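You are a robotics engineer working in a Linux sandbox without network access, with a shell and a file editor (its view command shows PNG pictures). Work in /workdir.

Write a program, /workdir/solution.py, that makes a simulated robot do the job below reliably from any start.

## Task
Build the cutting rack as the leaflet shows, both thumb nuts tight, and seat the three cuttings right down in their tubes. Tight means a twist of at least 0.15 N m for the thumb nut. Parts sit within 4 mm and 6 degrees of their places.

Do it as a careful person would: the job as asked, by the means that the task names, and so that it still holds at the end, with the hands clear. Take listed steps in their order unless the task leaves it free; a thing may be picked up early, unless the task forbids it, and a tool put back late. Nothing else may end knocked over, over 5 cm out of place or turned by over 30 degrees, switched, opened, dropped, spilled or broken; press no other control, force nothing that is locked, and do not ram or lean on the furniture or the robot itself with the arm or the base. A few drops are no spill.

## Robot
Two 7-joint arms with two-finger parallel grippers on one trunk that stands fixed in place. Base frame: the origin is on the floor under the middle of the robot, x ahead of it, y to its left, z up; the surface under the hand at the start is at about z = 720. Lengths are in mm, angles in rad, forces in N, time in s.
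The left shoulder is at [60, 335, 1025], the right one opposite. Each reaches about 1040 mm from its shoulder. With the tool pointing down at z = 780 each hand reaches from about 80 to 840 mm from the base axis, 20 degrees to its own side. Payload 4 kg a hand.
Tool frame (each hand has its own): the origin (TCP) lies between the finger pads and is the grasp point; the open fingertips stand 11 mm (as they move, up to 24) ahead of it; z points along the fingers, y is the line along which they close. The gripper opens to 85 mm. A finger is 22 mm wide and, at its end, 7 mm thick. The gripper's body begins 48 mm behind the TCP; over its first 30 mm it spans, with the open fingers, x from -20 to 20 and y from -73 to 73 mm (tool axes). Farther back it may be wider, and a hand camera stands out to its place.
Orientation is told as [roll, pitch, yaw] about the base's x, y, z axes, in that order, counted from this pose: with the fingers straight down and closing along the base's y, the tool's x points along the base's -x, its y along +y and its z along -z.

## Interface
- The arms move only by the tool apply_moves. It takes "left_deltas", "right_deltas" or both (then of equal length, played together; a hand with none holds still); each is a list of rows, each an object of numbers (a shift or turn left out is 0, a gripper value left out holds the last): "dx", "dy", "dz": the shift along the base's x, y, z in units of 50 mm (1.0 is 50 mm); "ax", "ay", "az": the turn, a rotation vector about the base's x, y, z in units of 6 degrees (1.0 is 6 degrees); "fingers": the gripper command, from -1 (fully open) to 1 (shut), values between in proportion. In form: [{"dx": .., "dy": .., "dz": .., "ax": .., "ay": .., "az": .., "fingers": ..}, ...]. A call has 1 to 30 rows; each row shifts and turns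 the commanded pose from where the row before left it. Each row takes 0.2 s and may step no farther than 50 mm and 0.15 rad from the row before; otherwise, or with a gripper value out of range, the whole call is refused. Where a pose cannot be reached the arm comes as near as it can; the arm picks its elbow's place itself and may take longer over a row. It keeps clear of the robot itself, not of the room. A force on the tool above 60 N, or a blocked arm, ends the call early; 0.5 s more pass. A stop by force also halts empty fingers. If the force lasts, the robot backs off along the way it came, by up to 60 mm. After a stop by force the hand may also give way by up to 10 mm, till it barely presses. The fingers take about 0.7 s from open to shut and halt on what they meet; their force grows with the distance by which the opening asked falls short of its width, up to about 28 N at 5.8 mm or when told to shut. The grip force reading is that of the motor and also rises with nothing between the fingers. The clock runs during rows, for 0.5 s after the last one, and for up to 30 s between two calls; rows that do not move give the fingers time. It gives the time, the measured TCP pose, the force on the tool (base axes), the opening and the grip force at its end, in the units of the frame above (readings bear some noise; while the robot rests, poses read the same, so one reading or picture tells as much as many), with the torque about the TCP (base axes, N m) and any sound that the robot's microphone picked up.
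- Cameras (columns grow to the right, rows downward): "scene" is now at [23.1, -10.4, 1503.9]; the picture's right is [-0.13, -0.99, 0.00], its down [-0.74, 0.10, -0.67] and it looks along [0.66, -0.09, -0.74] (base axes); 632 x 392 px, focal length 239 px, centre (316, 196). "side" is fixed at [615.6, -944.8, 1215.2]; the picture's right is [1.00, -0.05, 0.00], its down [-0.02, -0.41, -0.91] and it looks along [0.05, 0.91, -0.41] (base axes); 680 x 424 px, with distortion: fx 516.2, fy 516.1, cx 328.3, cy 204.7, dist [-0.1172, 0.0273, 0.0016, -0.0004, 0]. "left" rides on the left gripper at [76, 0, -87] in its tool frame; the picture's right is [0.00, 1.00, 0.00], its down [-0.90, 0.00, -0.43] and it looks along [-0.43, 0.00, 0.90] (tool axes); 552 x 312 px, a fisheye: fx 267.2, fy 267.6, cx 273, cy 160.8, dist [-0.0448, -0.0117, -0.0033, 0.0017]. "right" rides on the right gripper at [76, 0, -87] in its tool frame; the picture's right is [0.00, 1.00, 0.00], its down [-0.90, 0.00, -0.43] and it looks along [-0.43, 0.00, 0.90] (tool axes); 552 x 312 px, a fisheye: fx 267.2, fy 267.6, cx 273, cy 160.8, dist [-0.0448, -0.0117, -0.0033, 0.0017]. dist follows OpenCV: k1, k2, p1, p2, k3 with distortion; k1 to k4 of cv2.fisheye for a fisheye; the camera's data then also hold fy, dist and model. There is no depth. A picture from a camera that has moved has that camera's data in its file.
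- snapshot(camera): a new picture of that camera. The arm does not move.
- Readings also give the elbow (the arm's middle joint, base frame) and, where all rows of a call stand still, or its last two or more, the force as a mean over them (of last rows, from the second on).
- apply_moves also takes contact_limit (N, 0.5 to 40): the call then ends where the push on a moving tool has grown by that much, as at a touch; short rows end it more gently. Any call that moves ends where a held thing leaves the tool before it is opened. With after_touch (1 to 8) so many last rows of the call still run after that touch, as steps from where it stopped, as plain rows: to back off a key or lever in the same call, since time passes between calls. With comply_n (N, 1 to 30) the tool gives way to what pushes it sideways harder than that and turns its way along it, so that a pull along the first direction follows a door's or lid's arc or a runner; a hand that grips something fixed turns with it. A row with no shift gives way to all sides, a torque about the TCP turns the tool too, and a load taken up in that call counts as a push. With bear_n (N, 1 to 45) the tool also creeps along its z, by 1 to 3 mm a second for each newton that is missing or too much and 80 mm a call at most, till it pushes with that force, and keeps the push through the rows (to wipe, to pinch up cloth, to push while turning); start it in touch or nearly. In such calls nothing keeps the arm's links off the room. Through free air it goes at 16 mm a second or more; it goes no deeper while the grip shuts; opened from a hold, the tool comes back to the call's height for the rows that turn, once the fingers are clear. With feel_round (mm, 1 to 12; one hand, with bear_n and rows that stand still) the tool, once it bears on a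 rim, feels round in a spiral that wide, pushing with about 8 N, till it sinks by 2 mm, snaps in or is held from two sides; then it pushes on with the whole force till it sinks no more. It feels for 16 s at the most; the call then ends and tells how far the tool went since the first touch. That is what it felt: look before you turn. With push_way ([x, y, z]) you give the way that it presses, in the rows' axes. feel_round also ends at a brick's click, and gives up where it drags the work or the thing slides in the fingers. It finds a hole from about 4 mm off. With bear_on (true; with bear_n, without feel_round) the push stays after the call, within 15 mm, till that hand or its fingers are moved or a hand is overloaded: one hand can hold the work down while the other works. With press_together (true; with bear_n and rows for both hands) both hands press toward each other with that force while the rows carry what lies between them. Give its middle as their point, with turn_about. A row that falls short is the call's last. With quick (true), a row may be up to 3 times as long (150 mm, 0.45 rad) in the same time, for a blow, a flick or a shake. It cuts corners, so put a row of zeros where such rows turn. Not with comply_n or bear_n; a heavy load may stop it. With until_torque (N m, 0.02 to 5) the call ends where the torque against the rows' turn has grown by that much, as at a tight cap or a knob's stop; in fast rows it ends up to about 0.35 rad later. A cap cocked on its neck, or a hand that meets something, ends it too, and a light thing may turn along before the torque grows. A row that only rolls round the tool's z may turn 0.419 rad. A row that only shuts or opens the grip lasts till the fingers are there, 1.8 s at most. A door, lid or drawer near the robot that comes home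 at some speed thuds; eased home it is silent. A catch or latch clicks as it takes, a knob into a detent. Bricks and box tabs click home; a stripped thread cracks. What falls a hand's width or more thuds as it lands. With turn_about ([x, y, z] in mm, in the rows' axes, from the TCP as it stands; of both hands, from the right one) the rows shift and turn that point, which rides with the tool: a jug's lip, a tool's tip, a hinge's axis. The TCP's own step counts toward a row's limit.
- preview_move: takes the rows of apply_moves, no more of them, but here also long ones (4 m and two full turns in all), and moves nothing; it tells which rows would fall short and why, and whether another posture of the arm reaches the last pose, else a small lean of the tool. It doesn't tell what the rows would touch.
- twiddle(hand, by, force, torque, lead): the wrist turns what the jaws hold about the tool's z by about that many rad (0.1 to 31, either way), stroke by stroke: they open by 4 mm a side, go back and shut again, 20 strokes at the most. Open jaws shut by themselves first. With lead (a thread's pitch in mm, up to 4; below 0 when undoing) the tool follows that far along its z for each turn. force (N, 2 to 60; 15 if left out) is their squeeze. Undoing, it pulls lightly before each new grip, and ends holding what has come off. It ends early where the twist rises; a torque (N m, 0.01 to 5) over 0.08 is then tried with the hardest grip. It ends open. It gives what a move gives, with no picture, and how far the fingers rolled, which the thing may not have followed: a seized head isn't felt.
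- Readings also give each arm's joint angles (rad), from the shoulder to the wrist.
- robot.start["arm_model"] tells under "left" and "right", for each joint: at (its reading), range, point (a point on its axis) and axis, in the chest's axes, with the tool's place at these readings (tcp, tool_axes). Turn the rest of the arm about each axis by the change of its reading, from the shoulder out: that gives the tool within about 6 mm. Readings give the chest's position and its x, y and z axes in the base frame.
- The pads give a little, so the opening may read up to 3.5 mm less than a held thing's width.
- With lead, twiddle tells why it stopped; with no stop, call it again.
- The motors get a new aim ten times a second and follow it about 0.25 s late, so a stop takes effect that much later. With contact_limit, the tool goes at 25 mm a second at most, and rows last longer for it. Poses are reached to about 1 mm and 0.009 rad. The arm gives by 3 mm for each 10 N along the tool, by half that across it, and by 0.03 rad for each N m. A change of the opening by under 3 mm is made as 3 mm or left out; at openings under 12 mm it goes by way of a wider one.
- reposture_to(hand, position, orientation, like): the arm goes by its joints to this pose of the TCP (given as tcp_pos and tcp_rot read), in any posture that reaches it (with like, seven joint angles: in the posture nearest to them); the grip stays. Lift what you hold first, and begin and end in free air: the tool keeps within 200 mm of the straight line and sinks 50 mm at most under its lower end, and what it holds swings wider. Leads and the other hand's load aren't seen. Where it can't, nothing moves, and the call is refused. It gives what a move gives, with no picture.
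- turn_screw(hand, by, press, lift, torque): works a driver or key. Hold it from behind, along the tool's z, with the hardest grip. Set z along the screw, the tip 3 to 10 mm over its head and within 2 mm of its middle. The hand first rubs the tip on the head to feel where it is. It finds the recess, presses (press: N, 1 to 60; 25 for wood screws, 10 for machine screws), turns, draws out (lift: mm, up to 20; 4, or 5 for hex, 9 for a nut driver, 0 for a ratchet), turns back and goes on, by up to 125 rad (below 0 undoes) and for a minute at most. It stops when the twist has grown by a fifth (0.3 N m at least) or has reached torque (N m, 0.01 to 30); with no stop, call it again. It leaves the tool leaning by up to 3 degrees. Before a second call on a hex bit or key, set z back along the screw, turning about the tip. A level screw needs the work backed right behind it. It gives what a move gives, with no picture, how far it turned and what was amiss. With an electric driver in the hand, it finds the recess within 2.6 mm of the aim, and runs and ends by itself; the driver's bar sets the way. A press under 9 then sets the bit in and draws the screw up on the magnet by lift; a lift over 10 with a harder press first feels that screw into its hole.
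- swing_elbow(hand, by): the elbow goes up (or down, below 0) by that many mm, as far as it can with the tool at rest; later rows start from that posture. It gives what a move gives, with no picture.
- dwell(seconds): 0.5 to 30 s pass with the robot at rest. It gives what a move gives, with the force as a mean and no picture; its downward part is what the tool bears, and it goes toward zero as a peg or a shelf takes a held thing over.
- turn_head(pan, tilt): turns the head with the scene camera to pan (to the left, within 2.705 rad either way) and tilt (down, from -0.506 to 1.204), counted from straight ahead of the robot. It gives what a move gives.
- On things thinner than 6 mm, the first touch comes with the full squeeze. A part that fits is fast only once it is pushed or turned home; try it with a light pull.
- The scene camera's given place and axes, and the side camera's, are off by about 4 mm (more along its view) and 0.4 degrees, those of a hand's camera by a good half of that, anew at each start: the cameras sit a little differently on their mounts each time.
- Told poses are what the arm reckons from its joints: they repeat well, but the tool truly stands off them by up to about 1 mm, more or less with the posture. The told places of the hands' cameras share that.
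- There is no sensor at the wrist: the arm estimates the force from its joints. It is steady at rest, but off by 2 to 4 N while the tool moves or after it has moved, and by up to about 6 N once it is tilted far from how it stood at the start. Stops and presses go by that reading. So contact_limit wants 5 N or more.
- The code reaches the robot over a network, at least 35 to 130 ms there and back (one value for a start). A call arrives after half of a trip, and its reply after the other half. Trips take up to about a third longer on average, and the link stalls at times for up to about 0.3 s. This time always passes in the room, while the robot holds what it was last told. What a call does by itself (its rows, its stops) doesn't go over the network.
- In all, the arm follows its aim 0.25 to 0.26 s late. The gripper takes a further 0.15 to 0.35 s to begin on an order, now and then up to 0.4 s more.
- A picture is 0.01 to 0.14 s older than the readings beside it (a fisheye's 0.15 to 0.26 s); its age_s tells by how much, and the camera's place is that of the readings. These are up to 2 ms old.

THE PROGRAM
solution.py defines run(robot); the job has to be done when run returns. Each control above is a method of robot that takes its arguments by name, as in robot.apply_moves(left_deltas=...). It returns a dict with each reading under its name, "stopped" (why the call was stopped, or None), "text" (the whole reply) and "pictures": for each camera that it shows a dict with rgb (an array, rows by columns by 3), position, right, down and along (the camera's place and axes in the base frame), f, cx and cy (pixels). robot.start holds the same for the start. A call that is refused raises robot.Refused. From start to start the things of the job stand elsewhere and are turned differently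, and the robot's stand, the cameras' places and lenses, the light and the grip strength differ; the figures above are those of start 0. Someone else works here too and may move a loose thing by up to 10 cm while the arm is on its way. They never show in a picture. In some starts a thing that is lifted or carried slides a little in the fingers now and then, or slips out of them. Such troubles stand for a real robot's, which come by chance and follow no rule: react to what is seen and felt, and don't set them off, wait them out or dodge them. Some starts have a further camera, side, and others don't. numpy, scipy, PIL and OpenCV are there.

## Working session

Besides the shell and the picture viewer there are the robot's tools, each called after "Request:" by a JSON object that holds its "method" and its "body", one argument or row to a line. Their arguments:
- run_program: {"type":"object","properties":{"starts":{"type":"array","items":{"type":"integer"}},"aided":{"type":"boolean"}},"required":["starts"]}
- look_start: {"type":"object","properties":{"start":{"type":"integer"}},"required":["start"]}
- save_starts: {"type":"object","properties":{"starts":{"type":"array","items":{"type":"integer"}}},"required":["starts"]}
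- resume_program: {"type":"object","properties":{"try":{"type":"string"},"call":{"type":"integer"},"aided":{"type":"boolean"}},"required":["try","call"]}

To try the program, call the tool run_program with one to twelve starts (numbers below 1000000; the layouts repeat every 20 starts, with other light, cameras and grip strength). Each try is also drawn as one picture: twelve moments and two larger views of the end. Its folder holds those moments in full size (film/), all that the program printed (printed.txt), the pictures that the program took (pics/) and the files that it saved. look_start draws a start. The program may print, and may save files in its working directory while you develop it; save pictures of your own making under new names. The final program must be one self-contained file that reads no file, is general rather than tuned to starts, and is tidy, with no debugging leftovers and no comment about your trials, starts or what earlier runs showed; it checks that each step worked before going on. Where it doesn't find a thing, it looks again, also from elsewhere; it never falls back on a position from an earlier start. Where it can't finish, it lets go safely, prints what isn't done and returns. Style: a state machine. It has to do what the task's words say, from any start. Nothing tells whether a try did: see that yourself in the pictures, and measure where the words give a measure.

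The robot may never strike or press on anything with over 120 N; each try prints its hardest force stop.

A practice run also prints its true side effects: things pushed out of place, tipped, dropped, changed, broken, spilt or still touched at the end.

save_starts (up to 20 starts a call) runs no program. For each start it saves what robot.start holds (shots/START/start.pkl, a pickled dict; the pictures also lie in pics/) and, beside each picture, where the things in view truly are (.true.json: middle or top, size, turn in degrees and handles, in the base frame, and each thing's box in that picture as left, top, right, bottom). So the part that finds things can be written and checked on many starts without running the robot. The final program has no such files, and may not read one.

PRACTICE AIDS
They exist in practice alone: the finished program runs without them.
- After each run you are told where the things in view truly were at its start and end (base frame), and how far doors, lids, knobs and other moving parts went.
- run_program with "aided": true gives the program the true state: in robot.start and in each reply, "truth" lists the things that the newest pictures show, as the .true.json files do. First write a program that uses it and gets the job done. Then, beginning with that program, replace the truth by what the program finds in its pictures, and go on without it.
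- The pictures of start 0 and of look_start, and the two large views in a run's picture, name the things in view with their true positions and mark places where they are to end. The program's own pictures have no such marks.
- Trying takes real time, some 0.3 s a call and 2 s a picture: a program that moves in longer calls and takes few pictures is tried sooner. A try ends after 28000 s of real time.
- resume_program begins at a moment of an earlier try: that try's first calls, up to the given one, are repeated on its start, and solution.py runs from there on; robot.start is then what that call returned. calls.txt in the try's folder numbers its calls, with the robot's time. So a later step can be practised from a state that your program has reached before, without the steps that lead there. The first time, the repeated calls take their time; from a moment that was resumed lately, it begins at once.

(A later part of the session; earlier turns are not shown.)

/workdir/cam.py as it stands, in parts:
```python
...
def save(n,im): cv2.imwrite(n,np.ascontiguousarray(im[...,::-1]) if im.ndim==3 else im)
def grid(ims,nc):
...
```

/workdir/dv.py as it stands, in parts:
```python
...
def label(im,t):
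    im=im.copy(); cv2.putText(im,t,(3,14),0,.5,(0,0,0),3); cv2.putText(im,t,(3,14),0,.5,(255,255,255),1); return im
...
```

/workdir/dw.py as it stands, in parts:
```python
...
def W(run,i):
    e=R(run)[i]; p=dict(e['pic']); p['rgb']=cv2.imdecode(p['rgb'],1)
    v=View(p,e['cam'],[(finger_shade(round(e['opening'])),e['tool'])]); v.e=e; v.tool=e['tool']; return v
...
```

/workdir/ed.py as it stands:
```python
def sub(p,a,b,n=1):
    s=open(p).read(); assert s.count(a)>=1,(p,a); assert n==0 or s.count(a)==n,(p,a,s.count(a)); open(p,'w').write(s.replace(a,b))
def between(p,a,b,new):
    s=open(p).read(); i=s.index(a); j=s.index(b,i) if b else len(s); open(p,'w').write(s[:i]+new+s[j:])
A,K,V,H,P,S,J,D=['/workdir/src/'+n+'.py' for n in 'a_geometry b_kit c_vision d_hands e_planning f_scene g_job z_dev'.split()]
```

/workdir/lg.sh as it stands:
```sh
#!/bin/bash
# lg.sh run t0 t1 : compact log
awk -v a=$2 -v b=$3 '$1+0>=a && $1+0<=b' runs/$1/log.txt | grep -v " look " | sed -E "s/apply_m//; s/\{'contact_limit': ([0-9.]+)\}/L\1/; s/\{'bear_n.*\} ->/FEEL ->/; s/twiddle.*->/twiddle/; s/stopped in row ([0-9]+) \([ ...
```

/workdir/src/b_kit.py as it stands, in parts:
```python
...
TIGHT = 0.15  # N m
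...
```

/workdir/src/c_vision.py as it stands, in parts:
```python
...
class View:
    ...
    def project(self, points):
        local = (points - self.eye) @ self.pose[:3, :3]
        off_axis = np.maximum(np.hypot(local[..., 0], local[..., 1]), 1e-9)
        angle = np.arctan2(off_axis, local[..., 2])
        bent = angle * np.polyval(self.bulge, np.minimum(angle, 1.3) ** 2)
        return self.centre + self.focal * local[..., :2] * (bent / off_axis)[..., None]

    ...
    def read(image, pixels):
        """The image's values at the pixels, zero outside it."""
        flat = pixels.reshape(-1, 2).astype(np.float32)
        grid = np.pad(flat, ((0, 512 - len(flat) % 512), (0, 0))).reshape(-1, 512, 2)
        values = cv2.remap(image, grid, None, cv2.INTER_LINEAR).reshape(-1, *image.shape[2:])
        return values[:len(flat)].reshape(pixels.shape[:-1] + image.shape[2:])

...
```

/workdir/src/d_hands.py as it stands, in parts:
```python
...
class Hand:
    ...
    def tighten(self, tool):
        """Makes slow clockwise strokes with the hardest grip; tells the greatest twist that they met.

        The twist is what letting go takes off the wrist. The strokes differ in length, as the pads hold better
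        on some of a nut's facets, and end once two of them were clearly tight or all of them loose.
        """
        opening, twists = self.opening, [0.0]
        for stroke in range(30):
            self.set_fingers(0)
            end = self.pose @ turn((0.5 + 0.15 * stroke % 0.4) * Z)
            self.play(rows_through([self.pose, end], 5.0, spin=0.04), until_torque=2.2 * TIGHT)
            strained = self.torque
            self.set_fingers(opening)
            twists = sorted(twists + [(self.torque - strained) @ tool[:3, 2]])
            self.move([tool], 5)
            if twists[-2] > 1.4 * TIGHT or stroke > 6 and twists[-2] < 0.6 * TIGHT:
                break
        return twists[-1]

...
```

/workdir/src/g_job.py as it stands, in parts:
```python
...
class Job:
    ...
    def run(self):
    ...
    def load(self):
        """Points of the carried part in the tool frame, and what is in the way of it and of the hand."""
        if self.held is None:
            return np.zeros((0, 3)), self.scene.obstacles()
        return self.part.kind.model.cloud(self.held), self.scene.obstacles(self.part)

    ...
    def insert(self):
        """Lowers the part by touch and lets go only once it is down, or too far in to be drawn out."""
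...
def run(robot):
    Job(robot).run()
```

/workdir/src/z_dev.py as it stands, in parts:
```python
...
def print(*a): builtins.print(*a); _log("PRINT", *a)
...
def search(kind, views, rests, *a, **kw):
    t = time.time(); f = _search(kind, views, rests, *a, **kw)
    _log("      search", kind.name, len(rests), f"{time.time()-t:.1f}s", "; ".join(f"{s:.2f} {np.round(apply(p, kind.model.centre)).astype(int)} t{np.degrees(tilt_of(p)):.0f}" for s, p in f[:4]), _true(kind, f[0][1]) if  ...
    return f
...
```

```bash
cd /workdir && grep -n "FASTEN" runs/040_start20/log.txt | head -4; W=260 ./lg.sh 040_start20 185 330 | head -70; grep TWISTS runs/040_start20/log.txt
```

```text
174: 195.9 FASTEN right thumb nut
228: 434.9 FASTEN right thumb nut
274: 496.1 FASTEN right thumb nut
320: 554.4 FASTEN right thumb nut
 191.5 r 2 FEEL -> [714.6 -169.3 853. ] f[14 7 -99] y-2.63 j[-0. 1. -0.7 1. 0.6 1.1 -0. ] e[415 -349 1249] w24.0 F [4.1, 0.5, 7.5] WENT: [-4.4, -3.6, -2.9]
 191.5 fit thumb nut 0.78 [717.2 -167.8 826.1] moved [-0.3 -0. -0. ] [0.4 -0.2 0. ] tilt 1.2 TRUE [717.0, -167.0, 834.0] err [0.1 -0.9 -0.4] yaw -91.0 tilt 1
 191.5 fit thumb nut 0.79 [717.4 -167.6 826.3] moved [-0.1 0.2 0.2] [1.1 -0.7 0. ] tilt 2.0 TRUE [717.0, -167.0, 834.0] err [0.2 -0.8 -0.2] yaw -91.0 tilt 1
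 193.5 r 1 -> [714.4 -169.3 853.1] f[14 7 -99] y-2.63 j[-0. 1. -0.6 1. 0.6 1.1 -0. ] e[415 -349 1249] w51.5 F [0.7, -0.1, -0.1] 
 194.9 r 4 -> [705.1 -173.2 890.7] f[13 6 -99] y-2.63 j[-0. 1. -0.7 1. 0.6 1.2 -0. ] e[403 -350 1268] w51.5 F [0.1, -1.6, -0.9] 
 194.9 MISS [-3.1 -0.8 -6.9] [-0.3 0.6 0. ]
 195.9 r 2 -> [708. -171.8 898. ] f[13 7 -99] y-2.63 j[-0. 1. -0.7 1. 0.5 1.2 0. ] e[402 -350 1269] w51.5 F [0.8, -3.0, 0.1] 
 195.9 VERIFY right thumb nut
 195.9 fit rack 0.68 [719.8 -76.6 752.1] moved [-0.6 -1.2 0.5] [0. -0.5 0.1] tilt 0.5 
 195.9 fit thumb nut 0.70 [719.3 -167.2 825.8] moved [0.3 -0.5 -0.2] [0.1 -0.2 0.1] tilt 0.7 TRUE [719.0, -166.0, 833.0] err [0.2 -1.2 0.3] yaw -91.0 tilt 0
 195.9 fit thumb nut 0.73 [717.7 -168.9 822.4] moved [-1.2 -2.2 -3.6] [-4.3 2.2 0.3] tilt 4.6 TRUE [719.0, -166.0, 833.0] err [-1.1 -2.3 -3.1] yaw -91.0 tilt 0
 195.9 fit thumb nut 0.70 [719.3 -167.1 825.8] moved [2.1 0.7 -0.3] [-0. -0.1 0.1] tilt 1.2 TRUE [719.0, -166.0, 833.0] err [0.2 -1.2 0.3] yaw -91.0 tilt 0
 195.9 fit thumb nut 0.73 [717.7 -168.8 822.4] moved [0.5 -1. -3.7] [-4.8 2.7 0.2] tilt 4.5 TRUE [719.0, -166.0, 833.0] err [-1.1 -2.3 -3.1] yaw -91.0 tilt 0
 195.9 FASTEN right thumb nut
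 197.2 r 1 -> [707.9 -172. 897.8] f[14 7 -99] y-2.63 j[-0. 1. -0.7 1. 0.6 1.2 -0. ] e[401 -350 1271] w39.7 F [0.7, -3.0, 0.6] 
 199.5 r 8 -> [719.1 -166.9 893. ] f[0 1 -100] y-3.14 j[0.1 1.1 -0.5 0.6 0.5 1.5 -0.4] e[431 -296 1220] w39.7 F [0.3, -1.1, -0.5] 
 199.5 fit thumb nut 0.71 [719.6 -166.9 826. ] moved [0.4 0.3 0.2] [-0.1 -0.1 0. ] tilt 0.8 TRUE [719.0, -166.0, 833.0] err [0.5 -0.9 0.5] yaw -91.0 tilt 0
 199.5 fit thumb nut 0.72 [720.1 -166.9 826.7] moved [0.9 0.2 0.9] [-0.6 -0.9 0.2] tilt 1.6 TRUE [719.0, -166.0, 833.0] err [0.9 -0.9 1.2] yaw -91.0 tilt 0
 200.6 r 2 -> [718.9 -167.9 883.4] f[0 0 -100] y3.14 j[0.1 1.1 -0.5 0.6 0.5 1.5 -0.4] e[433 -295 1217] w39.7 F [0.7, -1.7, 0.4] 
 203.8 r 13 L7.0 -> [719. -166. 847.9] f[0 0 -100] y3.14 j[0.1 1.1 -0.5 0.7 0.5 1.4 -0.4] e[438 -296 1207] w39.7 F [0.5, -2.7, 0.9] 
 238.1 r twiddle [718. -165.9 848.1] f[0 0 -100] y1.42 j[0.3 1.1 0.2 0.7 -0.2 1.4 -1.9] e[416 -229 1225] w35.5 F [0.5, -1.5, -1.6] fingers rolled: 7.994
 241.3 r 13 -> [718.9 -167.9 847.8] f[0 0 -100] y-3.14 j[0.2 1.1 -0.1 0.7 0.1 1.4 -0.3] e[425 -261 1222] w35.5 F [0.0, -1.0, 0.4] 
 275.7 r twiddle [718.3 -167. 846.6] f[0 0 -100] y1.41 j[0.3 1.1 0.3 0.7 -0.2 1.4 -1.9] e[414 -219 1223] w35.2 F [1.5, -2.5, -0.2] fingers rolled: 7.994
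 278.9 r 13 -> [718.8 -167. 848.1] f[0 0 -100] y-3.14 j[0.2 1.1 -0. 0.7 0. 1.4 -0.3] e[423 -251 1223] w35.2 F [-0.5, -0.1, -0.4] 
 312.8 r twiddle [717.8 -167.2 847.2] f[0 0 -100] y1.43 j[0.3 1.1 0.3 0.7 -0.3 1.4 -1.9] e[416 -217 1220] w34.9 F [1.7, -2.3, -0.1] fingers rolled: 7.994
 315.9 r 13 -> [719.3 -168.1 847.9] f[0 0 -100] y-3.14 j[0.2 1.1 -0. 0.7 0. 1.4 -0.2] e[422 -250 1224] w34.9 F [0.0, -3.0, -1.1] 
 432.1       TWISTS [0.01, -0.02, -0.03, -0.06, -0.04, 0.0, -0.07, -0.11]
 493.4       TWISTS [-0.06, -0.06, -0.02, 0.03, -0.02, -0.03, 0.0, -0.12]
 551.7       TWISTS [-0.04, -0.05, -0.05, 0.0, -0.1, -0.09, -0.05, -0.06]
 611.0       TWISTS [-0.06, -0.05, -0.04, 0.02, 0.0, 0.0, 0.01, -0.08]
 670.1       TWISTS [0.02, 0.02, -0.01, -0.02, -0.17, -0.02, -0.05, -0.04]
 728.8       TWISTS [-0.03, -0.03, 0.01, -0.08, -0.04, -0.05, -0.03, -0.04]
 787.4       TWISTS [0.03, -0.01, -0.01, -0.02, 0.0, -0.05, -0.05, 0.04]
 847.2       TWISTS [-0.05, 0.01, -0.02, 0.02, -0.03, -0.01, 0.01, -0.05]
 905.8       TWISTS [0.0, 0.02, -0.02, -0.01, -0.04, 0.02, -0.01, -0.02]
 963.8       TWISTS [0.0, -0.03, 0.01, -0.05, -0.04, 0.02, -0.02, -0.04]
1021.7       TWISTS [-0.04, -0.02, -0.04, -0.03, -0.07, 0.01, -0.05, -0.02]
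1079.3       TWISTS [0.01, 0.05, 0.01, -0.03, -0.01, -0.01, 0.01, -0.06]
```

```bash
cd /workdir && W=330 ./lg.sh 040_start20 316 400 | head -22; echo; W=330 ./lg.sh 040_start20 432 452 | head -16;  grep -n "twiddle" runs/040_start20/calls.txt | head -8
```

```text
 349.9 r twiddle [719. -167.4 849.1] f[-1 0 -100] y1.42 j[0.3 1.1 0.3 0.7 -0.3 1.4 -1.9] e[416 -216 1219] w35.5 F [1.0, -1.8, -0.4] fingers rolled: 7.994
 353.1 r 13 -> [718.4 -167. 847.4] f[0 0 -100] y-3.14 j[0.2 1.1 -0. 0.7 0. 1.4 -0.2] e[422 -248 1223] w35.5 F [1.0, -1.2, -0.4] 
 392.1 r twiddle [718. -167.4 847.6] f[0 1 -100] y-3.02 j[0.2 1.1 -0. 0.7 0. 1.4 -0.1] e[422 -250 1224] w35.5 F [-0.3, -2.0, 0.1] the twist at the wrist rose to the torque asked for fingers rolled: 5.986
 393.0 r 2 -> [718.9 -167. 847.9] f[0 0 -100] y-3.14 j[0.2 1.1 0. 0.7 -0. 1.4 -0.2] e[422 -246 1223] w35.5 F [0.8, -2.6, -0.1] 
 394.6 r 1 -> [719. -166.8 848.3] f[0 0 -100] y-3.14 j[0.2 1.1 0. 0.7 -0. 1.4 -0.2] e[422 -246 1223] w24.0 F [0.8, -2.2, 0.5] 
 395.7 r 13 {'until_torque': 0.33} -> [718.7 -166.7 848.3] f[0 0 -100] y3.10 j[0.2 1.1 0. 0.7 -0. 1.4 -0.3] e[421 -245 1223] w24.0 F [0.9, -0.6, -1.0] STOP3: the torque grew by the amount asked; the commanded pose is now the measured one
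 396.7 r 1 -> [718.7 -166.7 848.3] f[0 0 -100] y3.10 j[0.2 1.1 0. 0.7 -0. 1.4 -0.3] e[421 -245 1223] w35.5 F [1.0, -0.8, -1.2] 
 397.7 r 2 -> [718.7 -166.8 848.3] f[0 0 -100] y3.14 j[0.2 1.1 0. 0.7 -0. 1.4 -0.2] e[422 -245 1223] w35.5 F [-0.1, -1.0, -0.7] 
 398.8 r 1 -> [718.8 -167.2 848.1] f[0 0 -100] y3.14 j[0.2 1.1 0. 0.7 -0. 1.4 -0.2] e[421 -247 1224] w24.0 F [0.8, -0.5, -0.6] 
 399.9 r 17 {'until_torque': 0.33} -> [718.7 -166.9 848.1] f[0 0 -100] y3.11 j[0.2 1.1 0. 0.7 -0. 1.4 -0.3] e[421 -246 1223] w24.0 F [-0.5, -0.3, -0.5] STOP3: the torque grew by the amount asked; the commanded pose is now the measured one

 432.1 r 2 -> [719.2 -166.8 848.6] f[0 0 -100] y-3.14 j[0.2 1.1 0. 0.7 -0. 1.4 -0.2] e[422 -246 1222] w35.5 F [0.5, -0.5, -1.3] 
 432.1 TWISTS [0.01, -0.02, -0.03, -0.06, -0.04, 0.0, -0.07, -0.11]
 433.3 r 1 -> [719.2 -166.8 848.6] f[0 0 -100] y-3.14 j[0.2 1.1 0. 0.7 -0. 1.4 -0.2] e[422 -246 1222] w44.8 F [0.6, -0.3, -1.1] 
 434.9 r 5 -> [718.7 -167.1 892.9] f[0 0 -100] y-3.14 j[0.2 1.1 0. 0.6 -0. 1.5 -0.2] e[416 -247 1233] w44.8 F [-0.3, -1.1, -1.3] 
 434.9 PRINT right thumb nut: the nut has only stood up to 0.01 N m
 434.9 FASTEN right thumb nut
 435.9 r 1 -> [718.7 -167.1 892.9] f[0 0 -100] y-3.14 j[0.2 1.1 0. 0.6 -0. 1.5 -0.2] e[417 -247 1232] w39.7 F [-0.1, -0.9, -1.4] 
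 437.3 r 4 -> [718.7 -167.1 892.9] f[0 0 -100] y-3.14 j[0.2 1.1 0. 0.6 -0. 1.5 -0.2] e[417 -247 1232] w39.7 F [-0.3, -1.1, -1.3] 
 437.3 fit thumb nut 0.62 [721.1 -166.7 825.1] moved [1.8 0.5 -0.8] [0.2 -0.3 0.1] tilt 1.0 TRUE [718.0, -165.0, 827.0] err [3. -1.7 5.6] yaw -123.0 tilt 0
 437.3 fit thumb nut 0.69 [720.4 -166.7 825.8] moved [1.1 0.5 -0. ] [-0.1 7.1 1.4] tilt 6.4 TRUE [718.0, -165.0, 827.0] err [3.2 -1.7 6.3] yaw -123.0 tilt 0
 438.5 r 2 -> [719.3 -167.3 883.9] f[0 0 -100] y3.13 j[0.2 1.1 0. 0.6 -0. 1.4 -0.2] e[417 -247 1231] w39.7 F [0.0, -1.0, -0.6] 
 441.6 r 13 L7.0 -> [719.6 -167.3 846.9] f[0 0 -100] y-3.14 j[0.2 1.1 0. 0.7 -0. 1.4 -0.2] e[422 -246 1222] w39.7 F [0.6, -1.5, -1.5] 
102:102 238.1 s twiddle
104:104 275.7 s twiddle
106:106 312.8 s twiddle
108:108 349.9 s twiddle
110:110 392.1 s twiddle
152:152 453.2 s twiddle
194:194 514.4 s twiddle
236:236 573.5 s twiddle
```

```bash
cd /workdir && for r in runs/03[3-5]* runs/040*; do echo $r; grep TWISTS $r/log.txt | cut -c1-190 | head -4; done; grep -n "def tighten" -A22 old/src_030/d_hands.py
```

```text
runs/033_start23
runs/034_start26
runs/035_start20
 450.9       TWISTS [0.51, 0.39, 0.27, 0.51, 0.42, 0.28, 0.46, 0.4]
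 596.9       TWISTS []
runs/035_start21
 448.7       TWISTS [0.19, 0.03, 0.23, 0.14, 0.02, 0.3, 0.12, 0.02]
 769.2       TWISTS [0.17, 0.26, 0.15, 0.19, 0.21, 0.21, 0.24, 0.19]
runs/035_start22
 477.8       TWISTS [0.18, 0.13, 0.32, 0.2, 0.07, 0.23, 0.13, 0.09]
 799.8       TWISTS [0.21, 0.18, 0.14, 0.2, 0.34, 0.19, 0.23, 0.3]
runs/035_start24
 452.4       TWISTS [0.09, 0.09, 0.32, 0.09, 0.02, 0.28, -0.08, 0.14, 0.19]
 799.1       TWISTS [0.21, 0.06, -0.03, 0.18, 0.11, -0.03, 0.18, 0.11, 0.03, 0.11, 0.07, 0.2]
runs/035_start25
 473.7       TWISTS [0.05, 0.26, 0.28, 0.19, 0.21, 0.22, 0.08, 0.15]
 874.2       TWISTS [0.22, 0.22, 0.08, 0.39, 0.21, 0.13, 0.22, 0.28]
runs/035_start26
 490.5       TWISTS [0.0, 0.2, 0.13, -0.17, 0.22, 0.13, 0.02, 0.12, 0.13, 0.09, 0.18]
 994.5       TWISTS [0.14, 0.08, 0.0, 0.15, -0.02, -0.04, 0.12, 0.08, 0.03, 0.09, 0.03, 0.17, 0.1, 0.0, 0.15, 0.06, 0.04, 0.14, 0.05, 0.19, 0.13, 0.07, 0.14, 0.1, 0.04, 0.13, 0.11, 0.11, 0.1
runs/035_start28
 465.1       TWISTS [0.11, 0.33, 0.33, 0.15, 0.34, 0.34, 0.09, 0.34]
 776.7       TWISTS [0.09, 0.36, 0.22, 0.08, 0.33, 0.29, 0.1, 0.37]
runs/035_start32
 467.1       TWISTS [0.23, 0.29, 0.33, 0.21, 0.33, 0.37, 0.06, 0.25]
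 780.0       TWISTS [0.39, 0.33, 0.19, 0.13, 0.38, 0.32, 0.17, 0.39]
runs/040_start20
 432.1       TWISTS [0.01, -0.02, -0.03, -0.06, -0.04, 0.0, -0.07, -0.11]
 493.4       TWISTS [-0.06, -0.06, -0.02, 0.03, -0.02, -0.03, 0.0, -0.12]
 551.7       TWISTS [-0.04, -0.05, -0.05, 0.0, -0.1, -0.09, -0.05, -0.06]
 611.0       TWISTS [-0.06, -0.05, -0.04, 0.02, 0.0, 0.0, 0.01, -0.08]
runs/040_start21
 556.8       TWISTS [0.3, -0.02, -0.03, 0.02, -0.03, -0.06, -0.01, -0.02]
 837.2       TWISTS [0.27, -0.06, -0.1, 0.27]
runs/040_start24
 509.6       TWISTS [-0.03, 0.16, 0.01, -0.04, 0.19, 0.13, 0.03, 0.09, 0.02, 0.01, 0.01, 0.02, 0.03, 0.05, 0.29, 0.22]
 881.0       TWISTS [-0.01, 0.01, -0.06, 0.06, 0.15, 0.1, -0.09, 0.29, 0.07, 0.04, -0.06, 0.0, -0.05, 0.31]
runs/040_start25
 487.5       TWISTS [0.01, 0.0, -0.03, 0.35, 0.01, 0.05, -0.03, 0.09, 0.07, 0.03, -0.03, -0.05, -0.05, 0.1, 0.22]
 787.0       TWISTS [-0.02, 0.01, -0.08, -0.15, -0.06, -0.09, -0.01, -0.04]
 846.5       TWISTS [-0.06, -0.04, -0.03, -0.06, -0.07, -0.05, -0.04, -0.01]
 906.8       TWISTS [0.0, -0.03, -0.04, -0.06, -0.09, -0.07, -0.04, -0.1]
runs/040_start26
 688.2       TWISTS [0.11, 0.06, 0.01, 0.09, 0.11, 0.16, 0.01, 0.07, 0.0, 0.02, 0.17, 0.08, 0.06, 0.0, 0.05, 0.17, 0.16, -0.01, 0.13, -0.01, -0.04, 0.24, 0.0, 0.0, -0.01, 0.06, 0.12, 0.15, 0
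1214.3       TWISTS [0.14, 0.08, -0.02, 0.13, 0.1, -0.0, 0.14, 0.04, -0.0, 0.11, 0.09, 0.14, 0.12, 0.02, 0.18, 0.1, -0.01, 0.17, 0.07, 0.21, 0.0, 0.06, 0.1, 0.12, 0.04, 0.13, 0.09, 0.11, 0.1
runs/040_start28
 429.4       TWISTS [-0.06, -0.01, 0.02, -0.05, 0.01, -0.04, -0.02, 0.01]
 493.4       TWISTS [0.03, 0.01, 0.03, 0.02, 0.05, 0.01, 0.02, 0.04]
 564.7       TWISTS [0.02, -0.01, 0.07, 0.07, 0.01, 0.04, 0.12, 0.04]
 637.7       TWISTS [0.03, 0.04, 0.01, 0.02, 0.1, 0.01, 0.03, 0.02]grep: runs/033_start23/log.txt: No such file or directory
grep: runs/034_start26/log.txt: No such file or directory
```

```bash
cd /workdir && python3 - <<'E'
from ed import *
sub(H,", spin=0.04), until_torque=2.2 * TIGHT)",", spin=0.04))")
import glob,re
for r in sorted(glob.glob('runs/0[2-4]*')):
    try: L=open(r+'/log.txt').read().split('\n')
    except: continue
    for i,l in enumerate(L):
        m=re.search(r'PICK (\w+) cutting',l)
        if m:
            for l2 in L[i+1:i+8]:
                m2=re.search(r'apply_m 1\s+-> (\[.*?\]) f(\[.*?\]).* w([\d.]+)',l2)
                if m2:
                    f=[int(v) for v in m2.group(2).strip('[]').split()]
                    import math
                    print(m.group(1),r[5:],m2.group(1),f,'dir %.0f'%math.degrees(math.atan2(f[1],f[0])),'w',m2.group(3)); break
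E
```

```text
green 024_start0 [ 595.8 -368.7  794.3] [96, 26, -13] dir 15 w 25.2
pink 024_start0 [ 597.6 -424.9  795.3] [85, -49, -17] dir -30 w 24.4
yellow 024_start0 [ 597.3 -290.4  793.9] [96, -26, -12] dir -15 w 25.6
green 024_start1 [ 596.8 -368.7  794. ] [96, 25, -13] dir 15 w 25.2
pink 024_start1 [ 596.  -437.1  794.9] [95, 26, -17] dir 15 w 25.2
yellow 024_start1 [ 595.8 -290.   794.3] [96, -26, -13] dir -15 w 24.8
green 025_start10 [ 596.1 -369.3  793.9] [96, 26, -12] dir 15 w 24.8
pink 025_start10 [ 598.  -424.6  794.9] [85, -50, -18] dir -30 w 24.8
yellow 025_start10 [ 595.6 -290.3  794.1] [96, -26, -12] dir -15 w 24.8
green 025_start2 [ 595.6 -369.1  792.8] [96, 25, -11] dir 15 w 24.8
pink 025_start2 [ 596.3 -437.4  794.3] [95, 24, -18] dir 14 w 25.2
yellow 025_start2 [ 596.9 -291.1  793.9] [96, -25, -13] dir -15 w 25.2
green 025_start4 [ 596.7 -369.3  794.1] [96, 26, -13] dir 15 w 25.1
pink 025_start4 [ 596.7 -437.4  793.9] [95, 25, -17] dir 15 w 25.1
yellow 025_start4 [ 596.  -291.3  794.2] [96, -25, -12] dir -15 w 24.8
green 028_start1 [ 594.5 -368.7  793.7] [96, 26, -13] dir 15 w 24.8
yellow 028_start1 [ 596.1 -290.5  794.3] [96, -25, -12] dir -15 w 24.8
yellow 028_start1 [ 744.6 -275.8  762.9] [-11, -7, -99] dir -148 w 24.8
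green 030_start23 [ 596.5 -368.4  794.4] [96, 26, -13] dir 15 w 24.7
pink 030_start23 [ 596.1 -433.3  791.4] [100, 0, -2] dir 0 w 24.7
yellow 030_start23 [ 596.3 -290.3  794.6] [96, -26, -13] dir -15 w 24.7
green 030_start25 [ 596.8 -368.1  794. ] [96, 26, -12] dir 15 w 24.8
pink 030_start25 [ 596.4 -432.6  792.4] [100, 0, -2] dir 0 w 24.8
yellow 030_start25 [ 595.2 -293.9  794.6] [96, -26, -13] dir -15 w 33.1
green 030_start27 [ 595.  -368.   793.4] [96, 26, -13] dir 15 w 24.8
pink 030_start27 [ 596.2 -431.5  792.2] [100, 0, -2] dir 0 w 24.8
yellow 030_start27 [ 596.2 -290.3  794.1] [96, -26, -12] dir -15 w 24.3
green 030_start29 [ 594.9 -368.9  795. ] [96, 26, -13] dir 15 w 24.9
pink 030_start29 [ 595.8 -432.5  792.1] [100, 0, -2] dir 0 w 25.3
yellow 030_start29 [ 595.2 -290.9  795.1] [96, -25, -12] dir -15 w 24.9
green 030_start31 [ 596.  -368.6  795.1] [96, 26, -12] dir 15 w 25.4
pink 030_start31 [ 598.7 -424.8  794.6] [86, -50, -12] dir -30 w 24.6
yellow 030_start31 [ 596.1 -298.9  792.5] [96, 27, -2] dir 16 w 25.7
green 030_start32 [ 596.7 -360.4  793.1] [97, -25, -7] dir -14 w 25.2
green 030_start32 [ 596.7 -360.1  792.3] [97, -25, -7] dir -14 w 24.8
green 035_start21 [ 596.1 -359.8  793.2] [96, -27, -5] dir -16 w 24.7
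green 035_start22 [ 595.1 -359.   793.7] [96, -26, -5] dir -15 w 24.8
pink 035_start22 [ 595.8 -433.   791.8] [100, 1, -1] dir 1 w 24.8
yellow 035_start22 [ 601.  -280.7  793.1] [70, -71, -6] dir -45 w 30.8
yellow 035_start22 [ 601.7 -280.6  794.2] [70, -71, -6] dir -45 w 31.2
yellow 035_start22 [ 601.8 -280.4  793.6] [70, -71, -6] dir -45 w 31.2
yellow 035_start22 [ 602.  -280.4  793.8] [70, -72, -6] dir -46 w 31.6
yellow 035_start22 [ 599.5 -282.6  792. ] [70, -72, -6] dir -46 w 26.0
green 035_start24 [ 595.9 -359.1  792.3] [96, -26, -5] dir -15 w 24.5
green 035_start25 [ 597.  -360.6  793.2] [97, -26, -5] dir -15 w 24.8
green 035_start26 [ 596.6 -359.1  793.3] [96, -27, -5] dir -16 w 24.8
pink 035_start26 [ 598.2 -442.   792.1] [87, 49, -7] dir 29 w 24.8
yellow 035_start26 [ 600.1 -282.7  793.2] [70, -71, -5] dir -45 w 26.1
green 035_start28 [ 595.5 -359.9  795.3] [96, -26, -5] dir -15 w 24.8
pink 035_start28 [ 599.2 -440.7  793.9] [87, 49, -7] dir 29 w 25.2
yellow 035_start28 [ 600.9 -283.   793.4] [70, -71, -6] dir -45 w 25.6
green 035_start32 [ 595.9 -359.4  794.3] [96, -27, -5] dir -16 w 24.8
pink 035_start32 [ 596.1 -441.9  795.4] [86, 51, -6] dir 31 w 28.1
yellow 035_start32 [ 601.8 -281.8  793.5] [71, -71, -4] dir -45 w 30.8
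yellow 035_start32 [ 603.4 -281.6  793.6] [71, -70, -6] dir -45 w 32.0
yellow 035_start32 [ 603.3 -282.3  792.9] [71, -70, -5] dir -45 w 31.1
yellow 035_start32 [ 602.2 -281.2  793.6] [71, -70, -6] dir -45 w 31.1
yellow 035_start32 [ 601.5 -281.6  793.9] [71, -70, -5] dir -45 w 30.8
yellow 035_start32 [ 603.5 -282.6  793.4] [70, -71, -6] dir -45 w 31.1
yellow 035_start32 [ 601.7 -281.8  793.5] [71, -70, -5] dir -45 w 30.8
yellow 035_start32 [ 599.8 -283.5  792.5] [71, -70, -5] dir -45 w 25.9
green 040_start21 [ 594.6 -358.1  790.6] [96, -26, -5] dir -15 w 24.7
pink 040_start21 [ 596.8 -432.7  792.5] [100, 1, 0] dir 1 w 24.7
yellow 040_start21 [ 602.3 -281.2  793.1] [71, -70, -5] dir -45 w 31.2
yellow 040_start21 [ 603.5 -281.4  791.3] [50, -86, -6] dir -60 w 26.5
yellow 040_start21 [ 597.7 -286.6  791.8] [87, -50, -2] dir -30 w 25.5
green 040_start24 [ 594.5 -359.1  792.2] [97, -25, -5] dir -14 w 24.8
pink 040_start24 [ 596.7 -433.1  791.5] [100, 0, 0] dir 0 w 24.8
yellow 040_start24 [ 599.9 -283.   791.8] [70, -71, -5] dir -45 w 25.9
yellow 040_start24 [ 603.6 -281.7  792. ] [50, -86, -6] dir -60 w 26.2
green 040_start25 [ 595.4 -360.3  793.3] [96, -26, -5] dir -15 w 25.2
pink 040_start25 [ 595.8 -434.   792.7] [100, 1, 0] dir 1 w 24.8
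yellow 040_start25 [ 600.1 -284.2  792.3] [69, -72, -5] dir -46 w 25.9
yellow 040_start25 [ 605.6 -280.3  794. ] [50, -87, -3] dir -60 w 31.1
yellow 040_start25 [ 598.9 -285.   792.5] [86, -51, 0] dir -31 w 30.8
yellow 040_start25 [ 597.3 -287.8  792.4] [86, -51, -5] dir -31 w 26.5
green 040_start26 [ 595.6 -358.1  792.7] [96, -27, -5] dir -16 w 24.8
pink 040_start26 [ 595.8 -432.6  791.9] [100, 0, 0] dir 0 w 25.1
yellow 040_start26 [ 600.3 -282.3  792.9] [70, -71, -4] dir -45 w 26.1
yellow 040_start26 [ 599.1 -286.4  793.1] [86, -51, -2] dir -31 w 37.0
yellow 040_start26 [ 605.  -278.   793.5] [49, -87, -5] dir -61 w 30.7
yellow 040_start26 [ 597.7 -286.1  792.6] [86, -50, -6] dir -30 w 25.1
yellow 040_start26 [ 705.2 -125.5  863.5] [96, 27, -1] dir 16 w 25.1
yellow 040_start26 [ 705.9 -124.   863.3] [96, 28, -3] dir 16 w 24.4
yellow 040_start26 [ 719.  -127.9  873.9] [69, 67, -27] dir 44 w 23.1
yellow 040_start26 [ 729.9 -121.3  868. ] [0, 73, -68] dir 90 w 26.1
green 040_start28 [ 595.7 -359.6  795. ] [96, -27, -5] dir -16 w 25.2
pink 040_start28 [ 595.3 -433.4  792.4] [100, 0, 0] dir 0 w 24.8
yellow 040_start28 [ 601.6 -281.3  794.7] [71, -70, -5] dir -45 w 30.8
yellow 040_start28 [ 606.3 -280.   794.8] [50, -87, -7] dir -60 w 31.1
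yellow 040_start28 [ 596.4 -285.   792.7] [86, -51, -2] dir -31 w 24.8
```

```bash
cd /workdir && cat dw.py | head -60; python3 - <<'E'
import pickle
for r in ('040_start28','040_start26'):
    V=pickle.load(open(f'runs/{r}/views.pkl','rb'))
    print(r,[(i,v['tag']) for i,v in enumerate(V) if v['step']=='yellow cutting'])
E
```

```text
"""offline helpers for harness runs"""
from dv import *
KINDS={k.name:k for k in SUPPLY}
_r={}
def R(run):
    if run not in _r:
        if len(_r)>3: _r.clear()
        _r[run]=pickle.load(open(f'/workdir/runs/{run}/views.pkl','rb'))
    return _r[run]
def W(run,i):
    e=R(run)[i]; p=dict(e['pic']); p['rgb']=cv2.imdecode(p['rgb'],1)
    v=View(p,e['cam'],[(finger_shade(round(e['opening'])),e['tool'])]); v.e=e; v.tool=e['tool']; return v
def sheet(run,ids,name,cols=3,s=.75,gamma=.75):
    ims=[]
    for i in ids:
        v=W(run,i); im=(255*(v.rgb/255.)**gamma).astype(np.uint8)
        ims.append(label(cv2.resize(im,None,fx=s,fy=s,interpolation=cv2.INTER_AREA),f"{i} {v.e['tag']} {v.e['step']}"))
    save(f'/workdir/v/{name}.png',grid(ims,cols))
040_start28 [(66, 'approach'), (67, 'approach'), (68, 'approach'), (69, 'align'), (70, 'align'), (71, 'insert'), (72, 'verify')]
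040_start26 [(55, 'approach'), (56, 'approach'), (57, 'approach'), (58, 'approach'), (59, 'align'), (60, 'align'), (61, 'insert'), (62, 'verify'), (63, 'approach'), (64, 'insert'), (65, 'verify'), (66, 'approach'), (67, 'insert'), (68, 'verify'), (69, 'approach'), (70, 'seek'), (71, 'seek'), (72, 'seek'), (73, 'study'), (74, 'study'), (75, 'study'), (76, 'seek'), (77, 'seek'), (78, 'seek'), (79, 'seek'), (80, 'study'), (81, 'study'), (82, 'study'), (83, 'approach'), (84, 'insert'), (85, 'verify')]
```

```bash
cd /workdir && cat > /tmp/yl.py <<'E'
import sys; sys.path.insert(0,'/workdir')
from dw import *
ims=[]
def crop(run,i,pt,half=55,s=4):
    v=W(run,i); uv=v.project(np.array([pt],float))
    uv=uv[0] if isinstance(uv,tuple) else uv
    u,w=np.ravel(uv)[:2].astype(int)
    im=(255*(v.rgb/255.)**.7).astype(np.uint8)
    im=cv2.copyMakeBorder(im,200,200,200,200,cv2.BORDER_CONSTANT)
    c=im[w+200-half:w+200+half,u+200-half:u+200+half]
    return label(cv2.resize(c,(330,330),interpolation=cv2.INTER_CUBIC),f"{run[4:]} {i} {v.e['tag']}")
for i in (66,67,68): ims.append(crop('040_start28',i,(613,-295,795),70))
for i in (55,56,57): ims.append(crop('040_start26',i,(613,-295,795),70))
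save('/workdir/v/yl.png',grid(ims,3))
E
python3 /tmp/yl.py; grep -n "def project" -A14 src/c_vision.py
```

```text
42:    def project(self, points):
43-        local = (points - self.eye) @ self.pose[:3, :3]
44-        off_axis = np.maximum(np.hypot(local[..., 0], local[..., 1]), 1e-9)
45-        angle = np.arctan2(off_axis, local[..., 2])
46-        bent = angle * np.polyval(self.bulge, np.minimum(angle, 1.3) ** 2)
47-        return self.centre + self.focal * local[..., :2] * (bent / off_axis)[..., None]
48-
49-    def jacobian(self, points):
50-        """Pixels per mm along the base's axes, as points x 2 x 3."""
51-        steps = self.project(points[:, None] + 0.1 * np.eye(3)) - self.project(points)[:, None]
52-        return steps.transpose(0, 2, 1) / 0.1
53-
54-    @staticmethod
55-    def read(image, pixels):
56-        """The image's values at the pixels, zero outside it."""
```

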